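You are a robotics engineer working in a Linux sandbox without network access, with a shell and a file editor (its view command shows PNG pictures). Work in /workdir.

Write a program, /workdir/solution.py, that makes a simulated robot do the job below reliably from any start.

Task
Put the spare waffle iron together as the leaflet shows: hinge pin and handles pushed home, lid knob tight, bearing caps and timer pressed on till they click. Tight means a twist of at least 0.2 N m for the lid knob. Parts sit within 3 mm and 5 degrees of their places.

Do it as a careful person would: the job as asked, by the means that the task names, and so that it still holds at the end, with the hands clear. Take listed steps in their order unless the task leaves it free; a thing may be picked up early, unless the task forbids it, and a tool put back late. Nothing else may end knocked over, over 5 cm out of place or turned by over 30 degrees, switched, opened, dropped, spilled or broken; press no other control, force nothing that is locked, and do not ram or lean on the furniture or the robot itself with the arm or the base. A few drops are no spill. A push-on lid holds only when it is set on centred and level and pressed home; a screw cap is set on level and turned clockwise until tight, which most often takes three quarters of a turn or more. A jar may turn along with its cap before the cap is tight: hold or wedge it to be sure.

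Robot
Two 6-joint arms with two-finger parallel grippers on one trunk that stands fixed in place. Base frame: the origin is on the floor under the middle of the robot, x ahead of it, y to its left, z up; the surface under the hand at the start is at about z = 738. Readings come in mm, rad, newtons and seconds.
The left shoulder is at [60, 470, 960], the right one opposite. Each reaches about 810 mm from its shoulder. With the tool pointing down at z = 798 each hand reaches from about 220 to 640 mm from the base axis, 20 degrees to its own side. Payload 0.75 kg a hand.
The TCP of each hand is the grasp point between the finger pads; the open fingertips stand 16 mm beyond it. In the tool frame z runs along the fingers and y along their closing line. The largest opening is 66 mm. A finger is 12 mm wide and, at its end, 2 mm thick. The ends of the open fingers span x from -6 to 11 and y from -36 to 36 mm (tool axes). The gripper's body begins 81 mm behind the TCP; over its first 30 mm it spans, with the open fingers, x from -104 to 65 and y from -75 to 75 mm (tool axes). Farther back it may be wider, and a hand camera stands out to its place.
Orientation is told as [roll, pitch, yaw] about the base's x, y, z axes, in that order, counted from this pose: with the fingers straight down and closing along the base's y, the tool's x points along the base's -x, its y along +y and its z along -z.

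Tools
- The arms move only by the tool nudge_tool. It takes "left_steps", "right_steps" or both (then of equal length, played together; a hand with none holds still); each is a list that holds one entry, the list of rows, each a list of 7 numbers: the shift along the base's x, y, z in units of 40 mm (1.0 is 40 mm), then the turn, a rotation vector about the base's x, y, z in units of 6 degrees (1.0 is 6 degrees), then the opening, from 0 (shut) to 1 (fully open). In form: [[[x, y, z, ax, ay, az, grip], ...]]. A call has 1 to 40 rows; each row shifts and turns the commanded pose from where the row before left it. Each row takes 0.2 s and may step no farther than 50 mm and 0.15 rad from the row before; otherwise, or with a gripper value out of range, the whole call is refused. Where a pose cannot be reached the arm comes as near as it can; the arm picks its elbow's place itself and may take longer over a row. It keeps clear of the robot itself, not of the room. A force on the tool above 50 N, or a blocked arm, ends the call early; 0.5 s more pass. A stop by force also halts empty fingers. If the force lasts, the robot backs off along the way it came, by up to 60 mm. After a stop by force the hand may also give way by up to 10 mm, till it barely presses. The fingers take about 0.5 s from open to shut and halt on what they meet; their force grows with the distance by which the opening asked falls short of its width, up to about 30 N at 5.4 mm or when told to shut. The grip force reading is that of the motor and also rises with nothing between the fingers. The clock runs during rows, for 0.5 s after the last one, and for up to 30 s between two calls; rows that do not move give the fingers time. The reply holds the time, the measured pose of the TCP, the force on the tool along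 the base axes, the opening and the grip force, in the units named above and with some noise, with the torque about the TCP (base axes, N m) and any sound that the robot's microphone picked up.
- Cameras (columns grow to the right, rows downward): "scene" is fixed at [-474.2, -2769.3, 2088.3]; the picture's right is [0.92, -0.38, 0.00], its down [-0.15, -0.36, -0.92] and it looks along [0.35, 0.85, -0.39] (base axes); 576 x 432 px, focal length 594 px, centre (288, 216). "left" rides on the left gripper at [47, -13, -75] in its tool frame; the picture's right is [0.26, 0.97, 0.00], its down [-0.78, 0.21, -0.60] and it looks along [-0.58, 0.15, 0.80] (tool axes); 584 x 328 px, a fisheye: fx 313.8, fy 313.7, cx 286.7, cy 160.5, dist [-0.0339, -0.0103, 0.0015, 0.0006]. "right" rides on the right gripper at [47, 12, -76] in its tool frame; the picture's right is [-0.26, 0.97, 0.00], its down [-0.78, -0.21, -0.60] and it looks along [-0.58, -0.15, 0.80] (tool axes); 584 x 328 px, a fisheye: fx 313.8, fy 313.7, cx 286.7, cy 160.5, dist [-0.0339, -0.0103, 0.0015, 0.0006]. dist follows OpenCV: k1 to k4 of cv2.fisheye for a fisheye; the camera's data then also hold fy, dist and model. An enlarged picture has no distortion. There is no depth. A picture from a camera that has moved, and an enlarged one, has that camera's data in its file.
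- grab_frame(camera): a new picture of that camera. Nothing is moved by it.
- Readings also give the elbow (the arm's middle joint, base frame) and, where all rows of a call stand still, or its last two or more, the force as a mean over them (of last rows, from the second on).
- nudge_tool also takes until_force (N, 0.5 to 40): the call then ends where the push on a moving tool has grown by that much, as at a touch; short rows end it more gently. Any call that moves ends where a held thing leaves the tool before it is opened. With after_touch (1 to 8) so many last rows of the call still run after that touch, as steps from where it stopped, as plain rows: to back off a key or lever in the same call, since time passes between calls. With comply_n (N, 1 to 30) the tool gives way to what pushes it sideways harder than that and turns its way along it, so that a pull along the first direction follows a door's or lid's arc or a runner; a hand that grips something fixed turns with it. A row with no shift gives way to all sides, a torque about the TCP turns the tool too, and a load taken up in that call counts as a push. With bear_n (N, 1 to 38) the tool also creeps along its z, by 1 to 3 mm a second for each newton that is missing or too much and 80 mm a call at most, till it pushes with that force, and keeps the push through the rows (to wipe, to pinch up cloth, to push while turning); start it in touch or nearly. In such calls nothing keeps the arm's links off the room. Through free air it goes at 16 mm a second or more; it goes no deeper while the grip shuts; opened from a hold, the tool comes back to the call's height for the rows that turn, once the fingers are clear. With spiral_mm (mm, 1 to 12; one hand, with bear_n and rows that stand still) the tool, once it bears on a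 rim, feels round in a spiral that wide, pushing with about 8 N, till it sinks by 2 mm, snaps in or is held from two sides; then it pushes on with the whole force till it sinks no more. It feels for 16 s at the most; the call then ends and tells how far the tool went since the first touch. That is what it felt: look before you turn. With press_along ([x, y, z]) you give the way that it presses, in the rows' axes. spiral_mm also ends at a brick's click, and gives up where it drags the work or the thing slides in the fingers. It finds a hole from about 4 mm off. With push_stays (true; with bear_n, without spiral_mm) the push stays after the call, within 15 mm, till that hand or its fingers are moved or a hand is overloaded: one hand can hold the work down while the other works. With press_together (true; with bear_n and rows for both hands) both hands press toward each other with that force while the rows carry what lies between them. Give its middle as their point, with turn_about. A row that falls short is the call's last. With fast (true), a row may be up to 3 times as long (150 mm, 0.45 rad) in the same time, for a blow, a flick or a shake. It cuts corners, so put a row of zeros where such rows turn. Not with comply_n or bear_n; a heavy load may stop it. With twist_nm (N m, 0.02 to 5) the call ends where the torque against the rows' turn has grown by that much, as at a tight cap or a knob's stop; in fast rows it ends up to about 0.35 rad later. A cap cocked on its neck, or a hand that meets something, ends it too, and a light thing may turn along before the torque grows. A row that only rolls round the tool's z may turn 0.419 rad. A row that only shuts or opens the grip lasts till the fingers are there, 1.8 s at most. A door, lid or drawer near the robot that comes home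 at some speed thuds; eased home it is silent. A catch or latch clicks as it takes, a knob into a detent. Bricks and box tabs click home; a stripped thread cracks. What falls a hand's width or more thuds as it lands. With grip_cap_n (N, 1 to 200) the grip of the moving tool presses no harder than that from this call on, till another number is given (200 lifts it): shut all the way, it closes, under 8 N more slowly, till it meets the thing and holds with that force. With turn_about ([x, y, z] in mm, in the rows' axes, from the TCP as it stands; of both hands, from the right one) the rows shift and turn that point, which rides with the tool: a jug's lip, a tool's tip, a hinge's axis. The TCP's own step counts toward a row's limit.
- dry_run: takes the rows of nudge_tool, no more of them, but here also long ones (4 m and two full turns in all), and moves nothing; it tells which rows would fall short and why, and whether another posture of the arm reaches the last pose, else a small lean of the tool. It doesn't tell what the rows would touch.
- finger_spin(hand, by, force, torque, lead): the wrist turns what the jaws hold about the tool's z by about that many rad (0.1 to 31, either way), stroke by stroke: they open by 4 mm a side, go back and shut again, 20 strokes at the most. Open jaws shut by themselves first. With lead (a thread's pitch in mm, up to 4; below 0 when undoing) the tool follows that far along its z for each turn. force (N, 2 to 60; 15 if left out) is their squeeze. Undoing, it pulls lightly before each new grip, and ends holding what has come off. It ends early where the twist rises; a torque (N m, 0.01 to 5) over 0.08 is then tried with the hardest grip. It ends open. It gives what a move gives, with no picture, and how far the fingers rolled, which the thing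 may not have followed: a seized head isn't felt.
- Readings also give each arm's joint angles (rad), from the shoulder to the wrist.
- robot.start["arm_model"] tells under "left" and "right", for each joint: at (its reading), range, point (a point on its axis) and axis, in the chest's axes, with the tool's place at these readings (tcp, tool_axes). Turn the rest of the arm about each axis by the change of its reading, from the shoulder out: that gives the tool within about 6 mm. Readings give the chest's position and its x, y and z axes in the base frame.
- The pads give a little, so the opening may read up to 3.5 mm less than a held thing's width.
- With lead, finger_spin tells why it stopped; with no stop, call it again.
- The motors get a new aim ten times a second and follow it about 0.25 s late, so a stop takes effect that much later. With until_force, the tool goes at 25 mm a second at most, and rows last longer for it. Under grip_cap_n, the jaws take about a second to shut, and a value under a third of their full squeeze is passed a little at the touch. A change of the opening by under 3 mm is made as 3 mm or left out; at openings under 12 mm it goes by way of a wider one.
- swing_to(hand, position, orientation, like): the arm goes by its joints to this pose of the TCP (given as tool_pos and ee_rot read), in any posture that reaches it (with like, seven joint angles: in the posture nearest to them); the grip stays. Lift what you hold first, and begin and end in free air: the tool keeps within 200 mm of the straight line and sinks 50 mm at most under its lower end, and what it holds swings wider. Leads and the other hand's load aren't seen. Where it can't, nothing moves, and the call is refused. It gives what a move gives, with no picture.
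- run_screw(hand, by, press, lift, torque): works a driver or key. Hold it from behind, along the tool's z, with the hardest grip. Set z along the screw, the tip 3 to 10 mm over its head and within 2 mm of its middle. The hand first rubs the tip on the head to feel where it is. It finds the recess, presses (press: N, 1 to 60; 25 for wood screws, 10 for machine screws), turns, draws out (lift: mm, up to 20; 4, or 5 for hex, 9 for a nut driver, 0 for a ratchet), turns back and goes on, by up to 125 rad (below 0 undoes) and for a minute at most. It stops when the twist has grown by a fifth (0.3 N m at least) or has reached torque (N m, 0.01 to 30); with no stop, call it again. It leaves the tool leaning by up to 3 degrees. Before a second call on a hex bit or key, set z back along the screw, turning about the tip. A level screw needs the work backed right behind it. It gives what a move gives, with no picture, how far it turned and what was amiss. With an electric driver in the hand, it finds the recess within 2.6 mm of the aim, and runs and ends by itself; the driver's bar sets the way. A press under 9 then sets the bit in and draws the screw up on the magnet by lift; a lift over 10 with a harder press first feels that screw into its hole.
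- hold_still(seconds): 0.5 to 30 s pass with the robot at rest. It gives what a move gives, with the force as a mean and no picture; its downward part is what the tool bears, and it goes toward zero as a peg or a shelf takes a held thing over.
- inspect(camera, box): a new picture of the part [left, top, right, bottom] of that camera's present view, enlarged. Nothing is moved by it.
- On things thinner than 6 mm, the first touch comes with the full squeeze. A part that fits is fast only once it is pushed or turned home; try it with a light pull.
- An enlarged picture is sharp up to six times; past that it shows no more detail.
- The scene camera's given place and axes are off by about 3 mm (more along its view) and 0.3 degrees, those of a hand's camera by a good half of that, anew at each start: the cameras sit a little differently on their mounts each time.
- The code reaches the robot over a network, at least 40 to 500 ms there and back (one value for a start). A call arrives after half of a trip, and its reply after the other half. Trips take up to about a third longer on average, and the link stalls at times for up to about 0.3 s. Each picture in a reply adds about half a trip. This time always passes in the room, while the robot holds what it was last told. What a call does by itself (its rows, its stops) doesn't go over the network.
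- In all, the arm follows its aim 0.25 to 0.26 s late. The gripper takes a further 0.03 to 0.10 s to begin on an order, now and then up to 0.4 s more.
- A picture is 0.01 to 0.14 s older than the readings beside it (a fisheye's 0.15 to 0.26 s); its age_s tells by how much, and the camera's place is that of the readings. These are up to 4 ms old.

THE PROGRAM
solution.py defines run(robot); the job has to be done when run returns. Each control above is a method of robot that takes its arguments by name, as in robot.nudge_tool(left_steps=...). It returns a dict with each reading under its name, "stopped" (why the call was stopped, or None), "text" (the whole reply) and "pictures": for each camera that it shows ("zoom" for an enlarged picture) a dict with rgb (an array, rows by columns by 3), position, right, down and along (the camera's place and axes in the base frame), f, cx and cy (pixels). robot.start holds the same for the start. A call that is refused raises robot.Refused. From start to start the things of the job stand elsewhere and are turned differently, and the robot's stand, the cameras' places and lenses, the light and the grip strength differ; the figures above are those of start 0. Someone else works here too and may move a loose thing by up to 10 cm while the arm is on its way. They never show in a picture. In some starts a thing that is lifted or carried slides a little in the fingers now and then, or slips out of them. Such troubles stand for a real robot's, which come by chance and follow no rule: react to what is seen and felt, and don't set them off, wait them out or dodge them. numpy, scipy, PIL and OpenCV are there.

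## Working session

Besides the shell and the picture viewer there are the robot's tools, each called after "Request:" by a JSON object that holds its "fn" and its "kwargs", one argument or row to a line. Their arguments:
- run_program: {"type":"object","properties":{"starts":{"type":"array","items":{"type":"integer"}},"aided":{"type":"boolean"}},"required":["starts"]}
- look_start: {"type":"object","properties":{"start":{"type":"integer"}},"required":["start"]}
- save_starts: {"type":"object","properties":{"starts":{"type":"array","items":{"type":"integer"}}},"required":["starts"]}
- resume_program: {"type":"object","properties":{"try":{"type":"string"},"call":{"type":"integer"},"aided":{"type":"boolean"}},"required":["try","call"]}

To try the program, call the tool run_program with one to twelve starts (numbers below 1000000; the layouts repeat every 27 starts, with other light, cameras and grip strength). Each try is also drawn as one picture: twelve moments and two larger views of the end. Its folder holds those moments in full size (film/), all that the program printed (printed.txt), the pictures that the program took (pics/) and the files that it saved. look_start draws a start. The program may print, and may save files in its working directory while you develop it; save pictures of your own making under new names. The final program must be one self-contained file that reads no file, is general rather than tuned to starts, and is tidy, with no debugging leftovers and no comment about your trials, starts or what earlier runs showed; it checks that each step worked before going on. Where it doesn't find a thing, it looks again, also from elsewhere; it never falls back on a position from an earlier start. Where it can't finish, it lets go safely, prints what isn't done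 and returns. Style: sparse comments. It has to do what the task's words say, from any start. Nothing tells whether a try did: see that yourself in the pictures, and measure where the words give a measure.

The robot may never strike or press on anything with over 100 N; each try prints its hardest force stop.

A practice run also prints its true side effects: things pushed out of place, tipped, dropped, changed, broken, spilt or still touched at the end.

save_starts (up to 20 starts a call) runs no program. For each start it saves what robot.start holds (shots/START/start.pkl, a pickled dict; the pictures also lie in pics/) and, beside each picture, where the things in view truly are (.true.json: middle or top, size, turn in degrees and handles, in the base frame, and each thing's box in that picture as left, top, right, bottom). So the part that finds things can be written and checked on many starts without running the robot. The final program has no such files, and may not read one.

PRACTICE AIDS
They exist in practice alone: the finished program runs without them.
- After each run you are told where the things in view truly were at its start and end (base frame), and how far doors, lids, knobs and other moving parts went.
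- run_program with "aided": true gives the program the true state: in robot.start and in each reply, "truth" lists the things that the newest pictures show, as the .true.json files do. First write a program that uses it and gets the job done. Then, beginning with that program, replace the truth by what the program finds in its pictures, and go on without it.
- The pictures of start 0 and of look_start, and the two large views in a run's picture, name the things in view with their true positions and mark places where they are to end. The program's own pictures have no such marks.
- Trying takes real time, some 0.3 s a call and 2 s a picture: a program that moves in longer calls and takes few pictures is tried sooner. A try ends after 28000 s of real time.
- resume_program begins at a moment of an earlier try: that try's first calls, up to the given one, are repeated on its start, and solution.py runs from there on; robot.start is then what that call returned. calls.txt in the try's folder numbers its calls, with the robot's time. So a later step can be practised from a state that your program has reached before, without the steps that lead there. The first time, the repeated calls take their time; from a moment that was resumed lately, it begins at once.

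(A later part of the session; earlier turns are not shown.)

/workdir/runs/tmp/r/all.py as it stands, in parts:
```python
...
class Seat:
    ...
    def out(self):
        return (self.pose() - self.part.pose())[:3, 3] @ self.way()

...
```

Request:
{"fn": "run_program", "kwargs": {
  "starts": [0,1,3,5,9,13,16,20],
  "aided": true
}}

```text
start 0: the program ran to its end; ended at 142 s after 70 calls; force stops 0; side effects: none; picture: runs/036_start0/film.png
truly, at the start (base frame, mm): waffle iron frame middle [591.0, -113.0, 790.0], turned -84.0 degrees; drip pan middle [762.0, -538.0, 754.0], turned -130.0 degrees; bearing block middle [337.0, -168.0, 758.0], turned -98.0 degrees; bearing block middle [457.0, -282.0, 758.0], turned 61.0 degrees; iron housing middle [337.0, 285.0, 762.0], turned 95.0 degrees; eared waffle grid middle [585.0, 185.0, 750.0], turned -87.0 degrees; bossed waffle grid middle [655.0, 442.0, 767.0], turned -12.0 degrees; iron lid middle [451.0, -560.0, 761.0], turned -77.0 degrees; hinge pin middle [332.0, -307.0, 748.0], turned -157.0 degrees; iron handle middle [393.0, -88.0, 748.0], turned -22.0 degrees; iron handle middle [699.0, -331.0, 748.0], turned -7.0 degrees; bearing cap middle [373.0, 3.0, 756.0], turned -58.0 degrees; bearing cap middle [272.0, -40.0, 756.0], turned 150.0 degrees; lid knob middle [310.0, -112.0, 748.0], turned -140.0 degrees; clip-on timer middle [423.0, -191.0, 748.0], turned -64.0 degrees
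truly, at the end (base frame, mm): waffle iron frame middle [591.0, -113.0, 790.0], turned -84.0 degrees; drip pan middle [762.0, -538.0, 754.0], turned -130.0 degrees; bearing block middle [337.0, -168.0, 758.0], turned -98.0 degrees; bearing block middle [457.0, -282.0, 758.0], turned 61.0 degrees; iron housing middle [337.0, 285.0, 762.0], turned 95.0 degrees; eared waffle grid middle [585.0, 185.0, 750.0], turned -87.0 degrees; bossed waffle grid middle [655.0, 442.0, 767.0], turned -12.0 degrees; iron lid middle [451.0, -560.0, 761.0], turned -77.0 degrees; hinge pin middle [332.0, -307.0, 748.0], turned -157.0 degrees; iron handle middle [393.0, -88.0, 748.0], turned -22.0 degrees; iron handle middle [699.0, -331.0, 748.0], turned -7.0 degrees; bearing cap middle [373.0, 3.0, 756.0], turned -58.0 degrees; bearing cap middle [272.0, -40.0, 756.0], turned 150.0 degrees; lid knob middle [310.0, -112.0, 748.0], turned -140.0 degrees; clip-on timer middle [423.0, -191.0, 748.0], turned -64.0 degrees

start 1: the program ran to its end; ended at 128 s after 57 calls; force stops 0; side effects: none; picture: runs/036_start1/film.png
truly, at the start (base frame, mm): waffle iron frame middle [635.0, -116.0, 795.0], turned -85.0 degrees; drip pan middle [701.0, -568.0, 759.0], turned 25.0 degrees; bearing block middle [434.0, -18.0, 763.0], turned -117.0 degrees; bearing block middle [462.0, -115.0, 763.0], turned -97.0 degrees; iron housing middle [371.0, 271.0, 767.0], turned -84.0 degrees; eared waffle grid middle [628.0, 184.0, 755.0], turned -86.0 degrees; bossed waffle grid middle [669.0, 393.0, 772.0], turned -89.0 degrees; iron lid middle [447.0, -562.0, 766.0], turned -86.0 degrees; hinge pin middle [456.0, -183.0, 753.0], turned -80.0 degrees; iron handle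 middle [457.0, -282.0, 753.0], turned -134.0 degrees; iron handle middle [742.0, -358.0, 753.0], turned 100.0 degrees; bearing cap middle [363.0, -200.0, 761.0], turned -23.0 degrees; bearing cap middle [391.0, -82.0, 761.0], turned -168.0 degrees; lid knob middle [329.0, -304.0, 753.0], turned 129.0 degrees; clip-on timer middle [313.0, -25.0, 753.0], turned -69.0 degrees
truly, at the end (base frame, mm): waffle iron frame middle [635.0, -116.0, 795.0], turned -85.0 degrees; drip pan middle [701.0, -568.0, 759.0], turned 25.0 degrees; bearing block middle [434.0, -18.0, 763.0], turned -117.0 degrees; bearing block middle [462.0, -115.0, 763.0], turned -97.0 degrees; iron housing middle [371.0, 271.0, 767.0], turned -84.0 degrees; eared waffle grid middle [628.0, 184.0, 755.0], turned -86.0 degrees; bossed waffle grid middle [669.0, 393.0, 772.0], turned -89.0 degrees; iron lid middle [447.0, -562.0, 766.0], turned -86.0 degrees; hinge pin middle [456.0, -183.0, 753.0], turned -80.0 degrees; iron handle middle [457.0, -282.0, 753.0], turned -134.0 degrees; iron handle middle [742.0, -358.0, 753.0], turned 100.0 degrees; bearing cap middle [363.0, -200.0, 761.0], turned -23.0 degrees; bearing cap middle [391.0, -82.0, 761.0], turned -168.0 degrees; lid knob middle [329.0, -304.0, 753.0], turned 129.0 degrees; clip-on timer middle [313.0, -25.0, 753.0], turned -69.0 degrees

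start 3: the program ran to its end; ended at 123 s after 69 calls; force stops 0; side effects: none; picture: runs/036_start3/film.png
truly, at the start (base frame, mm): waffle iron frame middle [618.0, -188.0, 800.0], turned -90.0 degrees; drip pan middle [723.0, -656.0, 764.0], turned -155.0 degrees; bearing block middle [316.0, -112.0, 768.0], turned -37.0 degrees; bearing block middle [393.0, -385.0, 768.0], turned 3.0 degrees; iron housing middle [408.0, 216.0, 773.0], turned -91.0 degrees; eared waffle grid middle [636.0, 101.0, 761.0], turned -90.0 degrees; bossed waffle grid middle [674.0, 314.0, 777.0], turned 77.0 degrees; iron lid middle [388.0, -639.0, 771.0], turned -92.0 degrees; hinge pin middle [348.0, -264.0, 758.0], turned -71.0 degrees; iron handle middle [473.0, -294.0, 758.0], turned -78.0 degrees; iron handle middle [650.0, -466.0, 758.0], turned -37.0 degrees; bearing cap middle [447.0, -36.0, 766.0], turned -110.0 degrees; bearing cap middle [318.0, -356.0, 766.0], turned -24.0 degrees; lid knob middle [384.0, -97.0, 759.0], turned 172.0 degrees; clip-on timer middle [446.0, -193.0, 758.0], turned -122.0 degrees
truly, at the end (base frame, mm): waffle iron frame middle [618.0, -188.0, 800.0], turned -90.0 degrees; drip pan middle [723.0, -656.0, 764.0], turned -155.0 degrees; bearing block middle [316.0, -112.0, 768.0], turned -37.0 degrees; bearing block middle [393.0, -385.0, 768.0], turned 3.0 degrees; iron housing middle [408.0, 216.0, 773.0], turned -91.0 degrees; eared waffle grid middle [636.0, 101.0, 761.0], turned -90.0 degrees; bossed waffle grid middle [674.0, 314.0, 777.0], turned 77.0 degrees; iron lid middle [388.0, -639.0, 771.0], turned -92.0 degrees; hinge pin middle [348.0, -264.0, 758.0], turned -71.0 degrees; iron handle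 middle [473.0, -294.0, 758.0], turned -78.0 degrees; iron handle middle [650.0, -466.0, 758.0], turned -37.0 degrees; bearing cap middle [447.0, -36.0, 766.0], turned -110.0 degrees; bearing cap middle [318.0, -356.0, 766.0], turned -24.0 degrees; lid knob middle [384.0, -97.0, 759.0], turned 172.0 degrees; clip-on timer middle [446.0, -193.0, 758.0], turned -122.0 degrees

start 5: the program ran to its end; ended at 127 s after 70 calls; force stops 0; side effects: none; picture: runs/036_start5/film.png
truly, at the start (base frame, mm): waffle iron frame middle [685.0, -141.0, 798.0], turned -92.0 degrees; drip pan middle [765.0, -563.0, 762.0], turned -6.0 degrees; bearing block middle [357.0, -62.0, 766.0], turned -157.0 degrees; bearing block middle [444.0, -127.0, 766.0], turned -57.0 degrees; iron housing middle [442.0, 226.0, 770.0], turned -93.0 degrees; eared waffle grid middle [694.0, 146.0, 758.0], turned -90.0 degrees; bossed waffle grid middle [755.0, 370.0, 775.0], turned -108.0 degrees; iron lid middle [437.0, -549.0, 769.0], turned -90.0 degrees; hinge pin middle [369.0, -215.0, 756.0], turned 131.0 degrees; iron handle middle [525.0, -297.0, 756.0], turned -90.0 degrees; iron handle middle [592.0, -437.0, 756.0], turned 3.0 degrees; bearing cap middle [455.0, -61.0, 764.0], turned 82.0 degrees; bearing cap middle [367.0, -131.0, 764.0], turned -114.0 degrees; lid knob middle [442.0, -187.0, 756.0], turned 5.0 degrees; clip-on timer middle [730.0, -376.0, 756.0], turned -122.0 degrees
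truly, at the end (base frame, mm): waffle iron frame middle [685.0, -141.0, 798.0], turned -92.0 degrees; drip pan middle [765.0, -563.0, 762.0], turned -6.0 degrees; bearing block middle [357.0, -62.0, 766.0], turned -157.0 degrees; bearing block middle [444.0, -127.0, 766.0], turned -57.0 degrees; iron housing middle [442.0, 226.0, 770.0], turned -93.0 degrees; eared waffle grid middle [694.0, 146.0, 758.0], turned -90.0 degrees; bossed waffle grid middle [755.0, 370.0, 775.0], turned -108.0 degrees; iron lid middle [437.0, -549.0, 769.0], turned -90.0 degrees; hinge pin middle [369.0, -215.0, 756.0], turned 131.0 degrees; iron handle middle [525.0, -297.0, 756.0], turned -90.0 degrees; iron handle middle [592.0, -437.0, 756.0], turned 3.0 degrees; bearing cap middle [455.0, -61.0, 764.0], turned 82.0 degrees; bearing cap middle [367.0, -131.0, 764.0], turned -114.0 degrees; lid knob middle [442.0, -187.0, 756.0], turned 5.0 degrees; clip-on timer middle [730.0, -376.0, 756.0], turned -122.0 degrees

start 9: the program ran to its end; ended at 174 s after 78 calls; force stops 0; side effects: none; picture: runs/036_start9/film.png
truly, at the start (base frame, mm): waffle iron frame middle [596.0, -82.0, 788.0], turned -95.0 degrees; drip pan middle [670.0, -544.0, 752.0], turned 143.0 degrees; bearing block middle [257.0, -110.0, 756.0], turned 9.0 degrees; bearing block middle [425.0, -63.0, 756.0], turned 155.0 degrees; iron housing middle [377.0, 347.0, 761.0], turned -95.0 degrees; eared waffle grid middle [678.0, 252.0, 749.0], turned -89.0 degrees; bossed waffle grid middle [710.0, 470.0, 765.0], turned -9.0 degrees; iron lid middle [346.0, -464.0, 759.0], turned -94.0 degrees; hinge pin middle [262.0, -194.0, 746.0], turned 176.0 degrees; iron handle middle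 [640.0, -313.0, 746.0], turned 177.0 degrees; iron handle middle [532.0, -351.0, 746.0], turned 145.0 degrees; bearing cap middle [320.0, -166.0, 754.0], turned 28.0 degrees; bearing cap middle [409.0, 8.0, 754.0], turned 26.0 degrees; lid knob middle [346.0, -43.0, 747.0], turned 52.0 degrees; clip-on timer middle [424.0, -198.0, 746.0], turned 148.0 degrees
truly, at the end (base frame, mm): waffle iron frame middle [596.0, -82.0, 788.0], turned -95.0 degrees; drip pan middle [670.0, -544.0, 752.0], turned 143.0 degrees; bearing block middle [257.0, -110.0, 756.0], turned 9.0 degrees; bearing block middle [425.0, -63.0, 756.0], turned 155.0 degrees; iron housing middle [377.0, 347.0, 761.0], turned -95.0 degrees; eared waffle grid middle [678.0, 252.0, 749.0], turned -89.0 degrees; bossed waffle grid middle [710.0, 470.0, 765.0], turned -9.0 degrees; iron lid middle [346.0, -464.0, 759.0], turned -94.0 degrees; hinge pin middle [262.0, -194.0, 746.0], turned 176.0 degrees; iron handle middle [640.0, -313.0, 746.0], turned 177.0 degrees; iron handle middle [532.0, -351.0, 746.0], turned 145.0 degrees; bearing cap middle [320.0, -166.0, 754.0], turned 28.0 degrees; bearing cap middle [409.0, 8.0, 754.0], turned 26.0 degrees; lid knob middle [346.0, -43.0, 747.0], turned 52.0 degrees; clip-on timer middle [424.0, -198.0, 746.0], turned 148.0 degrees

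start 13: the program ran to its end; ended at 146 s after 55 calls; force stops 0; side effects: none; picture: runs/036_start13/film.png
truly, at the start (base frame, mm): waffle iron frame middle [633.0, -177.0, 790.0], turned -85.0 degrees; drip pan middle [763.0, -588.0, 754.0], turned -129.0 degrees; bearing block middle [305.0, -209.0, 758.0], turned -22.0 degrees; bearing block middle [373.0, -333.0, 758.0], turned -60.0 degrees; iron housing middle [369.0, 228.0, 762.0], turned -86.0 degrees; eared waffle grid middle [611.0, 140.0, 750.0], turned -84.0 degrees; bossed waffle grid middle [661.0, 380.0, 767.0], turned -31.0 degrees; iron lid middle [443.0, -563.0, 761.0], turned -82.0 degrees; hinge pin middle [308.0, -316.0, 748.0], turned 160.0 degrees; iron handle middle [406.0, -257.0, 748.0], turned -178.0 degrees; iron handle middle [592.0, -545.0, 748.0], turned 104.0 degrees; bearing cap middle [316.0, -142.0, 756.0], turned 10.0 degrees; bearing cap middle [388.0, -58.0, 756.0], turned 62.0 degrees; lid knob middle [474.0, -69.0, 748.0], turned -22.0 degrees; clip-on timer middle [442.0, -328.0, 748.0], turned 156.0 degrees
truly, at the end (base frame, mm): waffle iron frame middle [633.0, -177.0, 790.0], turned -85.0 degrees; drip pan middle [763.0, -588.0, 754.0], turned -129.0 degrees; bearing block middle [305.0, -209.0, 758.0], turned -22.0 degrees; bearing block middle [373.0, -333.0, 758.0], turned -60.0 degrees; iron housing middle [369.0, 228.0, 762.0], turned -86.0 degrees; eared waffle grid middle [611.0, 140.0, 750.0], turned -84.0 degrees; bossed waffle grid middle [661.0, 380.0, 767.0], turned -31.0 degrees; iron lid middle [443.0, -563.0, 761.0], turned -82.0 degrees; hinge pin middle [308.0, -316.0, 748.0], turned 160.0 degrees; iron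 handle middle [406.0, -257.0, 748.0], turned -178.0 degrees; iron handle middle [592.0, -545.0, 748.0], turned 104.0 degrees; bearing cap middle [316.0, -142.0, 756.0], turned 10.0 degrees; bearing cap middle [388.0, -58.0, 756.0], turned 62.0 degrees; lid knob middle [474.0, -69.0, 748.0], turned -22.0 degrees; clip-on timer middle [442.0, -328.0, 748.0], turned 156.0 degrees

start 16: the program ran to its end; ended at 171 s after 73 calls; force stops 0; side effects: none; picture: runs/036_start16/film.png
truly, at the start (base frame, mm): waffle iron frame middle [616.0, -162.0, 799.0], turned -94.0 degrees; drip pan middle [598.0, -672.0, 763.0], turned -3.0 degrees; bearing block middle [408.0, -106.0, 767.0], turned 27.0 degrees; bearing block middle [337.0, -53.0, 767.0], turned -94.0 degrees; iron housing middle [391.0, 234.0, 771.0], turned -96.0 degrees; eared waffle grid middle [636.0, 134.0, 759.0], turned -93.0 degrees; bossed waffle grid middle [756.0, 351.0, 776.0], turned 146.0 degrees; iron lid middle [350.0, -552.0, 770.0], turned -92.0 degrees; hinge pin middle [434.0, -305.0, 757.0], turned -112.0 degrees; iron handle middle [507.0, -428.0, 757.0], turned -63.0 degrees; iron handle middle [664.0, -429.0, 757.0], turned 78.0 degrees; bearing cap middle [325.0, -242.0, 765.0], turned 76.0 degrees; bearing cap middle [340.0, -106.0, 765.0], turned -103.0 degrees; lid knob middle [311.0, -162.0, 757.0], turned -68.0 degrees; clip-on timer middle [386.0, -179.0, 757.0], turned 143.0 degrees
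truly, at the end (base frame, mm): waffle iron frame middle [616.0, -162.0, 799.0], turned -94.0 degrees; drip pan middle [598.0, -672.0, 763.0], turned -3.0 degrees; bearing block middle [408.0, -106.0, 767.0], turned 27.0 degrees; bearing block middle [337.0, -53.0, 767.0], turned -94.0 degrees; iron housing middle [391.0, 234.0, 771.0], turned -96.0 degrees; eared waffle grid middle [636.0, 134.0, 759.0], turned -93.0 degrees; bossed waffle grid middle [756.0, 351.0, 776.0], turned 146.0 degrees; iron lid middle [350.0, -552.0, 770.0], turned -92.0 degrees; hinge pin middle [434.0, -305.0, 757.0], turned -112.0 degrees; iron handle middle [507.0, -428.0, 757.0], turned -63.0 degrees; iron handle middle [664.0, -429.0, 757.0], turned 78.0 degrees; bearing cap middle [325.0, -242.0, 765.0], turned 76.0 degrees; bearing cap middle [340.0, -106.0, 765.0], turned -103.0 degrees; lid knob middle [311.0, -162.0, 757.0], turned -68.0 degrees; clip-on timer middle [386.0, -179.0, 757.0], turned 143.0 degrees

start 20: the program ran to its end; ended at 164 s after 83 calls; force stops 0; side effects: none; picture: runs/036_start20/film.png
truly, at the start (base frame, mm): waffle iron frame middle [599.0, -130.0, 791.0], turned -99.0 degrees; drip pan middle [609.0, -583.0, 755.0], turned -131.0 degrees; bearing block middle [303.0, -196.0, 759.0], turned -36.0 degrees; bearing block middle [413.0, -4.0, 759.0], turned 95.0 degrees; iron housing middle [398.0, 265.0, 763.0], turned -96.0 degrees; eared waffle grid middle [674.0, 191.0, 751.0], turned 84.0 degrees; bossed waffle grid middle [723.0, 400.0, 768.0], turned 159.0 degrees; iron lid middle [321.0, -485.0, 762.0], turned -94.0 degrees; hinge pin middle [386.0, -192.0, 749.0], turned 86.0 degrees; iron handle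 middle [385.0, -259.0, 749.0], turned -14.0 degrees; iron handle middle [614.0, -380.0, 749.0], turned -29.0 degrees; bearing cap middle [306.0, 8.0, 757.0], turned -61.0 degrees; bearing cap middle [387.0, -104.0, 757.0], turned -99.0 degrees; lid knob middle [298.0, -72.0, 749.0], turned 51.0 degrees; clip-on timer middle [453.0, -85.0, 749.0], turned -98.0 degrees
truly, at the end (base frame, mm): waffle iron frame middle [599.0, -130.0, 791.0], turned -99.0 degrees; drip pan middle [609.0, -583.0, 755.0], turned -131.0 degrees; bearing block middle [303.0, -196.0, 759.0], turned -36.0 degrees; bearing block middle [413.0, -4.0, 759.0], turned 95.0 degrees; iron housing middle [398.0, 265.0, 763.0], turned -96.0 degrees; eared waffle grid middle [674.0, 191.0, 751.0], turned 84.0 degrees; bossed waffle grid middle [723.0, 400.0, 768.0], turned 159.0 degrees; iron lid middle [321.0, -485.0, 762.0], turned -94.0 degrees; hinge pin middle [386.0, -192.0, 749.0], turned 86.0 degrees; iron handle middle [385.0, -259.0, 749.0], turned -14.0 degrees; iron handle middle [614.0, -380.0, 749.0], turned -29.0 degrees; bearing cap middle [306.0, 8.0, 757.0], turned -61.0 degrees; bearing cap middle [387.0, -104.0, 757.0], turned -99.0 degrees; lid knob middle [298.0, -72.0, 749.0], turned 51.0 degrees; clip-on timer middle [453.0, -85.0, 749.0], turned -98.0 degrees
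```

```bash
cd /workdir; for s in 0 1 3 5 9 13 16 20; do echo "-- $s: looks $(grep -c '=== look' runs/036_start$s/out.txt) $(grep DONE runs/036_start$s/out.txt) $(grep -c Traceback runs/036_start$s/out.txt)"; grep FOUND runs/036_start$s/out.txt | python -c "
import sys,re
for l in sys.stdin:
    v=[float(x) for x in re.findall(r'-?\d+\.?\d*',l)]
    if max(map(abs,v[:2]))>9 or abs(v[3])>2.5 or v[4]<2 or 'handle' in l: print('  ',l.rstrip())
"; done; grep -h "end v" runs/036_start*/out.txt | head -50
```

```text
-- 0: looks 11 DONE calls 70 cpu 69 missing [] 0
   FOUND drip pan       err [ -2.41 -13.55  -1.54] -0.6 trust 3 sense 0.00
   FOUND handle         err [  3.24 -11.85  -1.55] -0.2 trust 3 sense 1.38
   FOUND handle         err [ 5.   -5.92 -1.56] -0.7 trust 3 sense 0.17
   FOUND frame          err [  6.43 -10.95  -1.49] -1.0 trust 3 sense 0.00
   FOUND lid            err [ 1.86 -9.62 -1.51] -0.7 trust 3 sense 0.00
   FOUND bearing block  err [ 3.39 -9.23 -1.52] -0.1 trust 3 sense 0.00
   FOUND eared grid     err [ 9.31 -5.5  -1.54] 0.8 trust 3 sense 0.00
-- 1: looks 11 DONE calls 57 cpu 66 missing [] 0
   FOUND lid            err [-16.99   0.54   1.82] 0.2 trust 3 sense 0.00
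   FOUND drip pan       err [-17.56   2.78   1.83] -0.2 trust 3 sense 0.00
   FOUND bearing cap    err [-16.61  -1.1    1.87] 0.0 trust 3 sense 0.00
   FOUND lid knob       err [-17.03  -2.07   1.8 ] -0.1 trust 3 sense 0.00
   FOUND bearing cap    err [-17.16  -0.17   1.86] -0.4 trust 3 sense 0.00
   FOUND handle         err [-15.26   3.07   1.84] 0.2 trust 2 sense 0.07
   FOUND frame          err [-16.54   0.21   1.85] 0.6 trust 3 sense 0.00
   FOUND bearing block  err [-18.01   0.46   1.84] 0.6 trust 3 sense 0.00
   FOUND bearing block  err [-17.43   1.02   1.77] 0.3 trust 3 sense 0.00
   FOUND handle         err [-16.59   0.38   1.83] -0.3 trust 3 sense 0.13
   FOUND hinge pin      err [-15.23   0.9    1.9 ] 0.3 trust 3 sense 0.00
   FOUND timer          err [-18.07   1.11   1.91] 0.4 trust 3 sense 0.00
   FOUND housing        err [-15.77   1.67   1.83] -0.4 trust 2 sense 0.00
   FOUND eared grid     err [-15.97   0.54   1.85] -0.6 trust 2 sense 0.00
   FOUND bossed grid    err [-15.32  -0.43   1.83] 0.1 trust 2 sense 0.00
-- 3: looks 10 DONE calls 69 cpu 66 missing [] 0
   FOUND lid            err [ -4.47 -21.89  -4.15] -1.0 trust 3 sense 0.00
   FOUND bearing cap    err [  0.07 -20.86  -4.15] -1.7 trust 3 sense 0.00
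   FOUND handle         err [ -3.   -27.19  -4.19] -0.8 trust 3 sense 1.07
   FOUND drip pan       err [ -7.98 -28.8   -4.18] -1.5 trust 2 sense 0.00
   FOUND handle         err [  0.86 -22.99  -4.17] -1.0 trust 3 sense 0.31
   FOUND timer          err [  3.89 -23.03  -4.13] -1.6 trust 3 sense 0.00
   FOUND lid knob       err [  5.14 -21.95  -4.15] -0.0 trust 3 sense 0.00
   FOUND frame          err [  4.18 -26.6   -4.17] -1.1 trust 3 sense 0.00
   FOUND eared grid     err [ 11.49 -25.61  -4.21] -1.9 trust 3 sense 0.00
   FOUND bearing cap    err [  6.18 -23.    -4.16] -1.7 trust 3 sense 0.00
   FOUND hinge pin      err [  1.64 -20.38  -4.17] -0.6 trust 3 sense 0.00
   FOUND bearing block  err [  4.67 -19.97  -4.17] -0.9 trust 2 sense 0.00
   FOUND bearing block  err [ -0.65 -22.04  -4.17] -1.2 trust 2 sense 0.00
   FOUND housing        err [ 11.4  -18.71  -4.17] -0.7 trust 2 sense 0.00
   FOUND bossed grid    err [ 18.9  -26.26  -4.16] 0.2 trust 2 sense 0.00
-- 5: looks 10 DONE calls 70 cpu 68 missing [] 0
   FOUND handle         err [-3.6  -0.53 -3.31] 0.1 trust 3 sense 1.11
   FOUND handle         err [-3.98 -0.32 -3.34] -0.2 trust 3 sense 0.00
-- 9: looks 12 DONE calls 78 cpu 78 missing [] 0
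   FOUND handle         err [-2.13  5.81  0.23] 1.1 trust 3 sense 0.66
   FOUND handle         err [-1.12  9.78  0.33] 1.1 trust 3 sense 0.05
   FOUND housing        err [-9.25  8.01  0.22] 0.1 trust 2 sense 0.00
   FOUND bossed grid    err [-9.    9.45  0.23] 0.2 trust 2 sense 0.00
-- 13: looks 10 DONE calls 55 cpu 60 missing [] 0
   FOUND handle         err [ 5.21  2.04 -3.88] -0.2 trust 3 sense 0.19
   FOUND handle         err [ 6.62  4.14 -3.91] 0.1 trust 2 sense 0.05
   FOUND lid knob       err [ 9.02  4.88 -3.91] -0.1 trust 3 sense 0.00
-- 16: looks 11 DONE calls 73 cpu 70 missing [] 0
   FOUND drip pan       err [-21.74  20.93  -2.05] -0.5 trust 3 sense 0.00
   FOUND handle         err [-6.81  8.96 -2.24] 0.1 trust 3 sense 0.30
   FOUND handle         err [-3.82  7.75 -2.23] 0.8 trust 3 sense 0.68
-- 20: looks 11 DONE calls 83 cpu 73 missing [] 0
   FOUND drip pan       err [  3.   -13.29  -4.47] -0.9 trust 3 sense 0.00
   FOUND bearing block  err [10.24 -6.69 -4.47] -1.2 trust 3 sense 0.00
   FOUND handle         err [  7.56 -11.37  -4.43] -1.4 trust 3 sense 1.19
   FOUND timer          err [12.81 -8.43 -4.43] -0.4 trust 3 sense 0.00
   FOUND frame          err [ 12.58 -11.67  -4.48] -1.0 trust 3 sense 0.00
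   FOUND bearing cap    err [13.59 -6.39 -4.45] -0.4 trust 3 sense 0.00
   FOUND bearing cap    err [11.57 -7.83 -4.45] -0.8 trust 3 sense 0.00
   FOUND hinge pin      err [ 9.62 -7.52 -4.42] -0.5 trust 3 sense 0.00
   FOUND handle         err [ 8.9  -7.81 -4.47] -1.4 trust 3 sense 0.82
   FOUND bearing block  err [13.17 -7.43 -4.38] -0.9 trust 3 sense 0.00
   FOUND lid knob       err [12.32 -4.95 -4.47] -0.0 trust 3 sense 0.00
   FOUND housing        err [16.06 -5.72 -4.44] -0.6 trust 3 sense 0.00
   FOUND bossed grid    err [15.65 -1.77 -4.45] -0.1 trust 2 sense 0.00
   FOUND eared grid     err [ 19.9  -11.21  -4.45] -0.8 trust 2 sense 0.00
      end v37 k1 px 29 shown 0.70 sense 0.45
      end v41 k1 px 23 shown 0.76 sense 0.99
      end v54 k1 px 14 shown 0.80 sense 1.38
      end v55 k1 px 8 shown 0.30 sense -0.05
      end v60 k-1 px 15 shown 0.62 sense -0.17
      end v22 k1 px 7 shown 0.55 sense 0.07
      end v39 k-1 px 13 shown 0.25 sense 0.13
      end v30 k-1 px 15 shown 0.42 sense -0.02
      end v36 k1 px 11 shown 0.21 sense -0.11
      end v39 k-1 px 12 shown 0.30 sense 0.19
      end v40 k-1 px 18 shown 0.36 sense 0.05
      end v45 k-1 px 11 shown 0.40 sense 0.05
      end v16 k1 px 7 shown 0.52 sense 0.05
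      end v24 k1 px 14 shown 0.68 sense 0.30
      end v44 k1 px 11 shown 0.49 sense 0.07
      end v57 k1 px 10 shown 0.77 sense 0.33
      end v63 k1 px 16 shown 0.72 sense 0.68
      end v38 k1 px 22 shown 0.66 sense 0.38
      end v50 k1 px 18 shown 0.79 sense 0.83
      end v63 k1 px 14 shown 0.71 sense 0.28
      end v68 k1 px 12 shown 0.84 sense 1.19
      end v69 k1 px 12 shown 0.71 sense 0.53
      end v73 k1 px 16 shown 0.68 sense 0.82
      end v16 k1 px 18 shown 0.83 sense 0.51
      end v26 k1 px 7 shown 0.47 sense 0.54
      end v36 k1 px 25 shown 0.76 sense 1.07
      end v45 k1 px 10 shown 0.56 sense 0.10
      end v58 k1 px 9 shown 0.73 sense 0.31
      end v15 k1 px 22 shown 0.80 sense 0.60
      end v23 k1 px 8 shown 0.39 sense 0.59
      end v35 k1 px 16 shown 0.71 sense 0.93
      end v46 k1 px 9 shown 0.69 sense 1.11
      end v35 k-1 px 13 shown 0.48 sense -0.07
      end v42 k-1 px 13 shown 0.23 sense 0.14
      end v43 k1 px 23 shown 0.49 sense 0.21
      end v49 k-1 px 21 shown 0.20 sense 0.42
      end v50 k1 px 24 shown 0.23 sense -0.05
      end v58 k-1 px 17 shown 0.19 sense 0.66
```

```bash
cd /workdir && grep -E "=== look|drip pan  " runs/036_start16/out.txt | cut -c1-170 | head -40; grep FOUND runs/036_start16/out.txt
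```

```text
=== look right [ 400. -560.  740.] turn 0 c12 cpu 2 ['frame', 'eared grid', 'bossed grid', 'lid', 'housing', 'drip pan', 'bearing block', 'handle', 'hinge pin', 'timer', 
      try v14 drip pan      r0.62 GOOD m0.68 n144 s 2.0 tint 1.00 sh[1. 1. 1. 1.] f[0.67 0.68 0.85 0.68] at [ 608. -667.]  true drip pan 11 mm 4 deg
      try v14 drip pan      r0.49 no   m0.56 n183 s 8.5 tint 1.00 sh[0.84 0.66 0.83 0.59] f[0.79 0.78 0.31 0.72] at [ 266. -723.]  true lid 248 mm 5 deg
      try v14 drip pan      r0.47 GOOD m0.60 n158 s 1.1 tint 1.00 sh[1. 1. 1. 1.] f[0.51 0.61 0.78 0.5 ] at [ 567. -605.]  true drip pan 74 mm 5 deg
      try v14 drip pan      r0.45 no   m0.58 n195 s16.5 tint 1.00 sh[0.82 0.54 0.45 0.61] f[0.79 0.75 0.21 0.62] at [ 262. -661.]  true lid 194 mm 6 deg
    v14 r drip pan      ok  m0.60 n158 s 1.1 d(-5.7 5.1 0.2 | -0.3 0.4 -2.2) err [-25.69  70.41  -1.68] 5.4
=== look right [ 690. -620.  746.] turn 0 c21 cpu 16 ['frame', 'eared grid', 'bossed grid', 'housing', 'bearing block', 'handle', 'hinge pin', 'bearing cap', 'lid knob']
    v23 r drip pan      ok  m0.43 n214 s22.4 d(-2.2 -35.3 7.3 | -1.6 -1.2 0.6) err [-29.55  48.64  -1.66] 1.1
=== look right [ 640. -360.  745.] turn 0 c31 cpu 28 ['frame', 'eared grid', 'bossed grid', 'housing', 'bearing block', 'handle', 'hinge pin', 'bearing cap', 'lid knob']
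    v33 r drip pan      BAD m0.57 n172 s77.0 d(10.2 2.6 7.4 | -0.5 -0.8 -0.0) err [-32.05  33.76  -2.58] -0.5
=== look right [ 590. -150.  744.] turn 0 c40 cpu 42 ['frame', 'eared grid', 'bossed grid', 'housing', 'bearing block', 'hinge pin', 'bearing cap', 'lid knob']
    v42 r drip pan      BAD m0.68 n150 s44.6 d(7.3 -3.8 2.7 | -0.1 0.2 0.9) err [-27.11  39.72  -2.77] 0.7
=== look right [ 380. -260.  744.] turn 0 c46 cpu 52 ['eared grid', 'bossed grid', 'housing', 'bearing block', 'hinge pin', 'bearing cap', 'lid knob']
    v48 r drip pan      ok  m0.51 n141 s16.6 d(-2.8 -0.1 3.6 | -0.5 -0.1 -0.3) err [-21.74  29.19  -4.18] -0.1
=== look right [380. -80. 743.] turn 0 c53 cpu 59 ['eared grid', 'bossed grid', 'housing', 'bearing block', 'bearing cap', 'lid knob']
=== look right [ 306. -154.  757.] turn 0 c60 cpu 63 ['eared grid', 'bossed grid', 'housing']
=== look left [400. 260. 744.] turn 0 c64 cpu 66 ['eared grid', 'bossed grid', 'housing']
=== look left [680. 380. 744.] turn 0 c66 cpu 68 ['bossed grid']
=== look left [387. 227. 770.] turn 0 c68 cpu 69 []
=== look left [750. 358. 776.] turn 0 c70 cpu 69 []
FOUND drip pan       err [-21.74  20.93  -2.05] -0.5 trust 3 sense 0.00
FOUND lid            err [-2.86  6.71 -2.22] 0.6 trust 3 sense 0.00
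FOUND drip pan       err [-21.74  20.93  -2.05] -0.5 trust 3 sense 0.00
FOUND handle         err [-6.81  8.96 -2.24] 0.1 trust 3 sense 0.30
FOUND bearing block  err [-4.59  5.64 -2.17] 0.5 trust 3 sense 0.00
FOUND handle         err [-3.82  7.75 -2.23] 0.8 trust 3 sense 0.68
FOUND frame          err [-4.22  5.65 -2.18] 0.1 trust 3 sense 0.00
FOUND hinge pin      err [-3.73  5.63 -2.17] 0.4 trust 3 sense 0.00
FOUND bearing cap    err [-4.28  6.01 -2.16] 0.7 trust 3 sense 0.00
FOUND timer          err [-3.1   6.1  -2.15] 0.4 trust 3 sense 0.00
FOUND lid knob       err [-4.49  6.27 -2.15] -0.2 trust 2 sense 0.00
FOUND bearing cap    err [-3.99  6.5  -2.16] 0.1 trust 2 sense 0.00
FOUND bearing block  err [-4.69  5.82 -2.18] 0.5 trust 2 sense 0.00
FOUND housing        err [-6.56  4.96 -2.19] 0.1 trust 2 sense 0.00
FOUND eared grid     err [-5.61  5.51 -2.16] 0.7 trust 3 sense 0.00
FOUND bossed grid    err [-6.66  6.83 -2.16] 0.0 trust 2 sense 0.00
```

```bash
cd /workdir && python - <<'EOF'
import re,glob,collections,numpy as np
D=collections.defaultdict(list)
for f in glob.glob('runs/036_*/out.txt'):
    for l in open(f):
        m=re.match(r'\s+try v\d+ (.{13}) r([\d.]+) (GOOD|no  ) m([\d.]+) n\s*(\d+) s\s*([\d.]+) tint ([\d.]+) sh\[(.*?)\] f\[(.*?)\].*true (.*?) (\d+) mm (-?\d+) deg',l)
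        if m:
            k=m[1].strip(); sh=min(map(float,m[8].split())); fm=min(map(float,m[9].split()))
            right=k==m[10] and int(m[11])<40 and (abs(int(m[12]))<12 or k=='handle')
            if sh>(0.4 if k in('frame','drip pan','lid','housing','eared grid','bossed grid') else 0.7) and fm>0.35: D[k,right].append((round(float(m[4])-0.004*float(m[6])-max(0,0.5-float(m[7])),2), m[10][:6] if not right else ''))
for k in sorted(D):
    v=sorted(D[k],reverse=not k[1]); print(k,len(v),v[:7] if not k[1] else [a for a,_ in v[:8]])
D=collections.defaultdict(list)
for f in glob.glob('runs/036_*/out.txt')+['runs/035_start24/out.txt']:
    for l in open(f):
        m=re.match(r'\s+v\d+ . (.{13}) ok  m([\d.]+) n\s*(\d+) s\s*([\d.]+)',l)
        if m: D[f[5:8],m[1].strip()].append((float(m[2]),float(m[4])))
for k in sorted(D):
    a=np.array(D[k]); print(k,len(a),'match pct',np.percentile(a[:,0],(0,5,25,50)).round(2),'strain',np.percentile(a[:,1],(50,95,100)).round(),'rej',(a[:,0]-0.006*a[:,1]<0.41).sum())
EOF
```

```text
('bearing block', False) 1 [(0.76, 'bearin')]
('bearing block', True) 15 [0.6, 0.69, 0.72, 0.73, 0.74, 0.75, 0.75, 0.78]
('bearing cap', False) 7 [(0.74, 'bearin'), (0.52, 'frame'), (0.46, 'handle'), (0.45, 'bearin'), (0.38, 'frame'), (0.37, 'handle'), (0.31, 'timer')]
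('bearing cap', True) 15 [0.69, 0.69, 0.71, 0.72, 0.74, 0.75, 0.79, 0.79]
('bossed grid', False) 7 [(0.74, 'eared '), (0.72, 'eared '), (0.71, 'eared '), (0.71, 'eared '), (0.66, 'eared '), (0.65, 'eared '), (0.51, 'lid')]
('bossed grid', True) 15 [0.69, 0.7, 0.72, 0.75, 0.75, 0.76, 0.76, 0.79]
('drip pan', False) 14 [(0.75, 'lid'), (0.6, 'drip p'), (0.6, 'drip p'), (0.6, 'drip p'), (0.59, 'lid'), (0.59, 'lid'), (0.58, 'lid')]
('drip pan', True) 11 [0.6, 0.61, 0.61, 0.64, 0.66, 0.66, 0.67, 0.67]
('eared grid', False) 8 [(0.72, 'eared '), (0.72, 'eared '), (0.67, 'eared '), (0.67, 'eared '), (0.67, 'eared '), (0.67, 'eared '), (0.55, 'eared ')]
('eared grid', True) 17 [0.57, 0.63, 0.65, 0.66, 0.66, 0.66, 0.66, 0.66]
('frame', False) 8 [(0.72, 'frame'), (0.72, 'frame'), (0.69, 'frame'), (0.68, 'frame'), (0.67, 'frame'), (0.67, 'frame'), (0.65, 'frame')]
('frame', True) 12 [0.61, 0.63, 0.65, 0.66, 0.7, 0.7, 0.7, 0.71]
('handle', False) 3 [(0.65, 'handle'), (0.59, 'handle'), (0.44, 'frame')]
('handle', True) 32 [0.56, 0.6, 0.64, 0.65, 0.66, 0.66, 0.66, 0.67]
('hinge pin', True) 8 [0.63, 0.64, 0.67, 0.69, 0.72, 0.74, 0.77, 0.78]
('housing', False) 20 [(0.59, 'housin'), (0.49, 'handle'), (0.47, 'handle'), (0.47, 'handle'), (0.46, 'frame'), (0.46, 'frame'), (0.44, 'handle')]
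('housing', True) 10 [0.59, 0.59, 0.59, 0.66, 0.68, 0.72, 0.72, 0.74]
('lid', False) 3 [(0.56, 'lid'), (0.5, 'lid'), (0.45, 'frame')]
('lid', True) 8 [0.61, 0.62, 0.65, 0.67, 0.68, 0.69, 0.77, 0.78]
('lid knob', False) 6 [(0.52, 'handle'), (0.51, 'frame'), (0.45, 'frame'), (0.45, 'frame'), (0.44, 'handle'), (0.43, 'handle')]
('lid knob', True) 8 [0.6, 0.68, 0.69, 0.71, 0.71, 0.74, 0.76, 0.76]
('timer', False) 3 [(0.74, 'timer'), (0.73, 'lid kn'), (0.45, 'timer')]
('timer', True) 7 [0.69, 0.7, 0.72, 0.73, 0.76, 0.82, 0.82]
('035', 'bearing block') 42 match pct [0.55 0.65 0.72 0.79] strain [ 1.  4. 10.] rej 0
('035', 'bearing cap') 78 match pct [0.56 0.65 0.73 0.8 ] strain [ 2.  6. 11.] rej 0
('035', 'bossed grid') 29 match pct [0.53 0.57 0.66 0.73] strain [ 3. 13. 14.] rej 0
('035', 'drip pan') 83 match pct [0.43 0.56 0.62 0.67] strain [ 7. 21. 28.] rej 0
('035', 'eared grid') 30 match pct [0.7  0.76 0.78 0.82] strain [ 2.  7. 12.] rej 0
('035', 'frame') 97 match pct [0.5  0.57 0.68 0.71] strain [ 5. 15. 27.] rej 0
('035', 'handle') 21 match pct [0.8  0.81 0.82 0.84] strain [ 2.  9. 15.] rej 0
('035', 'hinge pin') 24 match pct [0.56 0.57 0.68 0.74] strain [ 9. 27. 30.] rej 0
('035', 'housing') 83 match pct [0.51 0.55 0.61 0.68] strain [ 4. 15. 23.] rej 0
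('035', 'lid') 41 match pct [0.57 0.66 0.69 0.74] strain [ 3. 12. 21.] rej 0
('035', 'lid knob') 13 match pct [0.7  0.71 0.72 0.78] strain [1. 2. 3.] rej 0
('035', 'timer') 3 match pct [0.7  0.71 0.74 0.78] strain [2. 3. 3.] rej 0
('036', 'bearing block') 61 match pct [0.56 0.62 0.71 0.75] strain [ 2. 18. 28.] rej 0
('036', 'bearing cap') 68 match pct [0.57 0.66 0.72 0.76] strain [ 3. 12. 21.] rej 0
('036', 'bossed grid') 18 match pct [0.74 0.77 0.78 0.82] strain [ 3.  8. 10.] rej 0
('036', 'drip pan') 26 match pct [0.43 0.53 0.66 0.69] strain [10. 22. 25.] rej 1
('036', 'eared grid') 25 match pct [0.44 0.6  0.66 0.68] strain [ 2. 12. 17.] rej 1
('036', 'fingers') 32 match pct [0.83 0.84 0.88 0.88] strain [1. 5. 6.] rej 0
('036', 'frame') 43 match pct [0.5  0.62 0.72 0.76] strain [ 4. 15. 30.] rej 1
('036', 'handle') 104 match pct [0.65 0.74 0.8  0.82] strain [ 4. 16. 35.] rej 0
('036', 'hinge pin') 20 match pct [0.52 0.55 0.66 0.72] strain [ 8. 23. 23.] rej 0
('036', 'housing') 18 match pct [0.47 0.6  0.66 0.7 ] strain [ 3. 24. 32.] rej 0
('036', 'lid') 30 match pct [0.52 0.56 0.64 0.68] strain [ 4. 11. 15.] rej 0
('036', 'lid knob') 25 match pct [0.61 0.68 0.75 0.8 ] strain [ 1.  5. 14.] rej 0
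('036', 'timer') 27 match pct [0.51 0.57 0.64 0.71] strain [ 3. 12. 15.] rej 0
```

```bash
cd /workdir && cat tune.py | head -70; grep -h "try.*drip pan.*true lid" runs/036_*/out.txt | cut -c1-170 | sort -k6 | tail -5; grep -E "drip pan      ok|hinge pin     ok" runs/036_start{0,5}/out.txt | cut -c1-150;  grep -E "hinge pin     ok" runs/035_start24/out.txt | cut -c1-120
```

```text
"""tune.py KIND.. : offsets of each model edge over all saved views"""
import copy,pickle,glob,sys,numpy as np,inspect,os
np.set_printoptions(suppress=True,precision=1,linewidth=200)
src=''.join(open(f).read() for f in sorted(glob.glob('/workdir/src/[a-g]_*.py')))
exec(src)
class A: pass
def views(pat='*'):
    for f in sorted(glob.glob(f'/workdir/runs/{pat}/views.pkl')):
        for v in pickle.load(open(f,'rb')) or []:
            v['run']=f.split('/')[-2][:3]; yield v
def view_of(v):
    view=View(v['pic']); a=A(); a.eye=A(); a.eye.local=inv(read_pose(v['reply'],v['hand']))@view.cam.T; a.width=v['reply'][v['hand']+'_gripper_width']
    Arm.mask(a,view); view.free=cv2.erode(view.free.astype(np.uint8),np.ones((int(view.cam.f[0]/25),)*2))>0
    return view
if __name__=='__main__':
  kinds=[globals()[k] for k in sys.argv[1:]]; D={k:[] for k in kinds}
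  for v in views():
    view=None; back=inv(v['eye'])
    for name,T in v['truth']:
        for k in kinds:
            if k.name!=name: continue
            C=back@shifted(T,(0,0,-1.5)); P=apply(C,k.shape.middle); scale=v['pic']['f']/np.linalg.norm(P)
            if scale<(2 if k.shape.size<60 else 1.0) or P[2]<20: continue
            view=view or view_of(v)
            others=[(o.shape,back@shifted(B,(0,0,-1.5))) for n,B in v['truth'] for o in globals().values() if isinstance(o,Kind) and o.name==n and B is not T and np.linalg.norm(B[:3,3]-T[:3,3])<300]
            oh='left' if v['hand']=='right' else 'right'
            others.append((hand_shape(v['reply'][oh+'_gripper_width']),inv(view.cam.T)@read_pose(v['reply'],oh)))
            f=Fit(view,k.shape,C,spread(2,2,2,1,1,1),others)
            if f.trace().weight.sum()<50: continue
            f=f.best(np.random.RandomState(0))
            if f.match>0.5:
                t=f.trace(1500); t.search(9); cam=t.view.cam; t.view=A(); t.view.cam=copy.copy(cam); t.view.cam.rgb=None; D[k].append([t,f.C,f.C0,scale])
  for k in kinds:
    s=k.shape; ids=np.concatenate([np.full(len(r),i) for i,r in enumerate(s.rows)]); n=len(s.rows)
    U=s.A.copy(); V=np.cross(s.D,U); V*=np.where((V*s.B).sum(1)<-1e-6,-1,1)[:,None]
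    off=np.zeros(2*n); X0=[d[0].X.copy() for d in D[k]]
    for blur in (2.5,2,1.6,1.3,1.2,1.1,1.1):
        H=np.eye(2*n)/0.8**2; g=-H@off; keep=[]; cnt=np.zeros(n); tr=np.zeros(n)
        for d,X in zip(D[k],X0):
            t,C,C0,scale=d; i=ids[t.index]; t.X=X+U[t.index]*off[2*i,None]+V[t.index]*off[2*i+1,None]
            r,trust=t.pull(C,blur); w=trust*t.weight*0.1/(0.45**2+(0.22*scale)**2); J=t.slopes(C)
            np.add.at(cnt,i,t.weight); np.add.at(tr,i,trust*t.weight)
            K=np.zeros((len(i),2*n)); K[np.arange(len(i)),2*i]=(J[:,:3]*U[t.index]).sum(1); K[np.arange(len(i)),2*i+1]=(J[:,:3]*V[t.index]).sum(1)
            St=np.linalg.inv(spread(1.5,1.5,1.5,0.7,0.7,0.7)); Hi=np.linalg.inv((J.T*w)@J+St); B=(J.T*w)@K; gp=(J.T*w)@r-St@unscrew(inv(C0)@C)
            H+=(K.T*w)@K-B.T@Hi@B; g+=(K.T*w)@r-B.T@Hi@gp; keep.append((Hi,B,gp))
        dx=np.linalg.solve(H,g); off+=dx
        for d,(Hi,B,gp) in zip(D[k],keep): d[1]=d[1]@screw(Hi@(gp-B@dx))
    sd=np.sqrt(np.diag(np.linalg.inv(H)))
    print('=====',k.name,len(D[k]),'views; trust %.2f'%(tr.sum()/cnt.sum()))
    for i,r in enumerate(s.rows):
        if cnt[i]<25: continue
        j=np.flatnonzero(ids==i)[0]; o=U[j]*off[2*i]+V[j]*off[2*i+1]; ring=np.ptp(r[:,3:6],axis=0).max()>0.1
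        corner=lambda a:a[:3]+a[13]*(a[6:9]+a[9:12])/(1+a[6:9]@a[9:12])
        if np.linalg.norm(o)>0.45 or tr[i]/cnt[i]<0.4: print('  ','ring' if ring else 'line','xyz'[abs(r[0,3:6]).argmax()],corner(r[0] if ring else r.mean(0)),'move',o,'sd',sd[2*i:2*i+2],'n%d trust %.2f'%(cnt[i],tr[i]/cnt[i]))
      try v14 drip pan      r0.47 no   m0.67 n140 s 5.0 tint 1.00 sh[1.   1.   0.08 1.  ] f[0.81 0.6  0.74 0.35] at [ 315. -897.]  true lid 428 mm -89 deg
      try v14 drip pan      r0.54 no   m0.68 n142 s 3.8 tint 1.00 sh[1.   0.99 0.07 1.  ] f[0.81 0.61 0.59 0.49] at [ 315. -885.]  true lid 417 mm -88 deg
      try v14 drip pan      r0.61 no   m0.70 n202 s18.6 tint 1.00 sh[0.93 0.42 0.39 0.5 ] f[0.76 0.79 0.47 0.76] at [ 226. -639.]  true lid 253 mm -5 deg
      try v14 drip pan      r0.60 no   m0.70 n203 s18.8 tint 1.00 sh[0.93 0.42 0.39 0.5 ] f[0.76 0.79 0.47 0.75] at [ 226. -639.]  true lid 253 mm -5 deg
      try v14 drip pan      r0.61 no   m0.70 n203 s18.9 tint 1.00 sh[0.93 0.42 0.39 0.5 ] f[0.76 0.79 0.47 0.75] at [ 226. -639.]  true lid 253 mm -5 deg
runs/036_start0/out.txt:    v15 r hinge pin     ok  m0.75 n211 s 8.1 d(-2.0 0.2 3.9 | -6.0 0.8 6.4) err [ 11.89 -12.58  -3.96] 1.9
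runs/036_start0/out.txt:    v21 r drip pan      ok  m0.72 n181 s14.3 d(-2.4 7.8 19.0 | -2.7 -0.5 1.0) err [ 2.94 -4.69 -1.09] 2.6
runs/036_start0/out.txt:    v32 r drip pan      ok  m0.66 n138 s 3.8 d(12.4 -4.6 4.4 | -0.6 -0.3 -0.1) err [ -2.49 -10.21  -0.83] -0.4
runs/036_start0/out.txt:    v40 r drip pan      ok  m0.67 n123 s 0.9 d(1.2 -2.3 -1.9 | 0.1 0.1 -0.0) err [ -4.5  -12.61  -1.14] -0.6
runs/036_start0/out.txt:    v45 r hinge pin     ok  m0.78 n 49 s12.2 d(-2.0 2.8 -0.9 | 0.0 0.1 1.1) err [-1.97 -5.98 -0.78] -0.9
runs/036_start5/out.txt:    v23 r drip pan      ok  m0.72 n172 s 9.6 d(-5.8 1.7 -6.1 | -0.2 0.4 0.3) err [-7.01 -3.67 -3.59] 0.3
runs/036_start5/out.txt:    v34 r drip pan      ok  m0.62 n142 s13.2 d(-3.6 5.0 3.7 | 0.7 0.0 -0.4) err [-2.42 -3.58 -5.43] -0.1
runs/036_start5/out.txt:    v57 r hinge pin     ok  m0.78 n216 s 0.5 d(0.7 -1.9 -0.3 | -0.0 0.0 1.9) err [-4.25  0.73 -5.31] -0.1
runs/036_start5/out.txt:    v59 r hinge pin     ok  m0.52 n 51 s14.6 d(-0.9 1.7 0.7 | 0.1 -0.0 0.4) err [-5.12  0.68 -5.4 ] 0.0
    v260 r hinge pin     ok  m0.77 n 88 s13.4 d(-0.8 0.6 -0.2 | -0.0 -0.1 0.5) err [ 0.29 -1.45 -2.56] -0.3
    v686 r hinge pin     ok  m0.75 n 23 s 3.8 d(0.2 -1.0 -0.1 | -0.0 0.0 -0.1) err [ 0.28 -1.57 -2.38] -0.4
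    v727 r hinge pin     ok  m0.69 n132 s15.5 d(0.3 -0.2 0.8 | -0.1 -0.1 -0.4) err [ 0.65 -1.52 -2.58] -0.8
    v734 r hinge pin     ok  m0.80 n114 s 5.9 d(0.2 -0.4 1.2 | -1.9 -0.9 -0.5) err [-0.06 -1.88 -1.83] -0.3
    v739 r hinge pin     ok  m0.76 n147 s 0.4 d(-0.1 -0.3 0.3 | 0.3 -0.3 0.2) err [-1.35  0.9   0.6 ] 0.1
    v740 l hinge pin     ok  m0.74 n119 s 9.8 d(0.5 1.7 -0.1 | 1.1 -0.1 -0.5) err [-0.59  0.77  0.29] -0.1
    v743 r hinge pin     ok  m0.74 n150 s 0.6 d(-0.1 -0.3 0.1 | -0.3 -0.0 0.2) err [-0.06  1.11 -0.8 ] -0.2
    v744 l hinge pin     ok  m0.66 n167 s10.0 d(0.2 0.0 -0.1 | 0.6 0.2 -0.5) err [-0.09  1.01 -0.85] -0.4
    v756 r hinge pin     ok  m0.74 n110 s 0.6 d(-0.2 -0.3 0.5 | -0.2 -0.6 0.3) err [-0.65  1.07 -0.59] -0.1
    v757 l hinge pin     ok  m0.62 n124 s15.3 d(-0.1 0.3 -0.2 | 0.6 0.4 -0.9) err [-0.22  1.08 -1.12] -0.4
    v765 r hinge pin     ok  m0.80 n 68 s 5.6 d(-0.0 -0.2 1.9 | 2.7 -2.1 0.5) err [-0.5   0.92  0.54] 0.2
    v766 l hinge pin     ok  m0.60 n102 s21.0 d(-0.9 -0.5 -1.1 | -1.0 1.9 1.4) err [-0.78  1.14  0.15] 0.7
    v778 r hinge pin     ok  m0.80 n 60 s 0.6 d(0.2 0.2 0.9 | 1.2 -0.0 -0.6) err [-0.96  2.18  0.34] 0.4
    v779 l hinge pin     ok  m0.74 n 78 s19.5 d(-0.3 0.3 -0.5 | -1.3 2.0 -0.7) err [-0.72  2.24  0.35] 0.2
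    v784 r hinge pin     ok  m0.78 n117 s 8.9 d(-0.7 -1.4 1.4 | -3.5 4.7 -0.0) err [-0.47  1.45 -0.46] -0.5
    v785 l hinge pin     ok  m0.76 n119 s28.4 d(0.2 0.5 -0.9 | 2.4 3.1 -0.9) err [ 0.29  1.46 -2.02] -0.7
    v787 r hinge pin     ok  m0.79 n 84 s 7.7 d(-0.6 -0.5 0.8 | -0.5 -0.6 -0.7) err [-0.25  1.33 -1.84] -1.0
    v798 r hinge pin     ok  m0.68 n 75 s15.0 d(-0.9 0.3 -2.0 | -2.1 4.6 1.3) err [-0.36  0.68 -0.94] 0.6
    v798 r hinge pin     ok  m0.67 n 75 s 7.0 d(-0.8 0.5 -1.1 | -0.4 2.1 0.9) err [-0.26  1.29 -1.45] 1.3
    v799 l hinge pin     ok  m0.56 n 84 s 9.9 d(-0.3 0.2 -0.2 | 1.2 0.2 0.4) err [ 0.06  1.51 -1.73] 1.5
    v799 l hinge pin     ok  m0.56 n 85 s 6.4 d(-0.3 -0.2 0.2 | 0.7 0.1 0.4) err [ 0.23  1.55 -1.51] 1.9
    v804 r hinge pin     ok  m0.81 n116 s 4.2 d(-0.4 -0.7 1.3 | -3.7 1.6 -0.2) err [-0.08  0.79 -0.48] -0.6
    v805 l hinge pin     ok  m0.76 n121 s29.7 d(-0.0 0.6 -1.0 | 2.3 2.9 -0.7) err [ 0.85  1.06 -2.12] -0.7
    v841 r hinge pin     ok  m0.77 n 19 s18.2 d(-0.3 -0.8 -0.2 | 0.3 1.3 0.6) err [ 0.22  0.21 -1.09] -0.5
```

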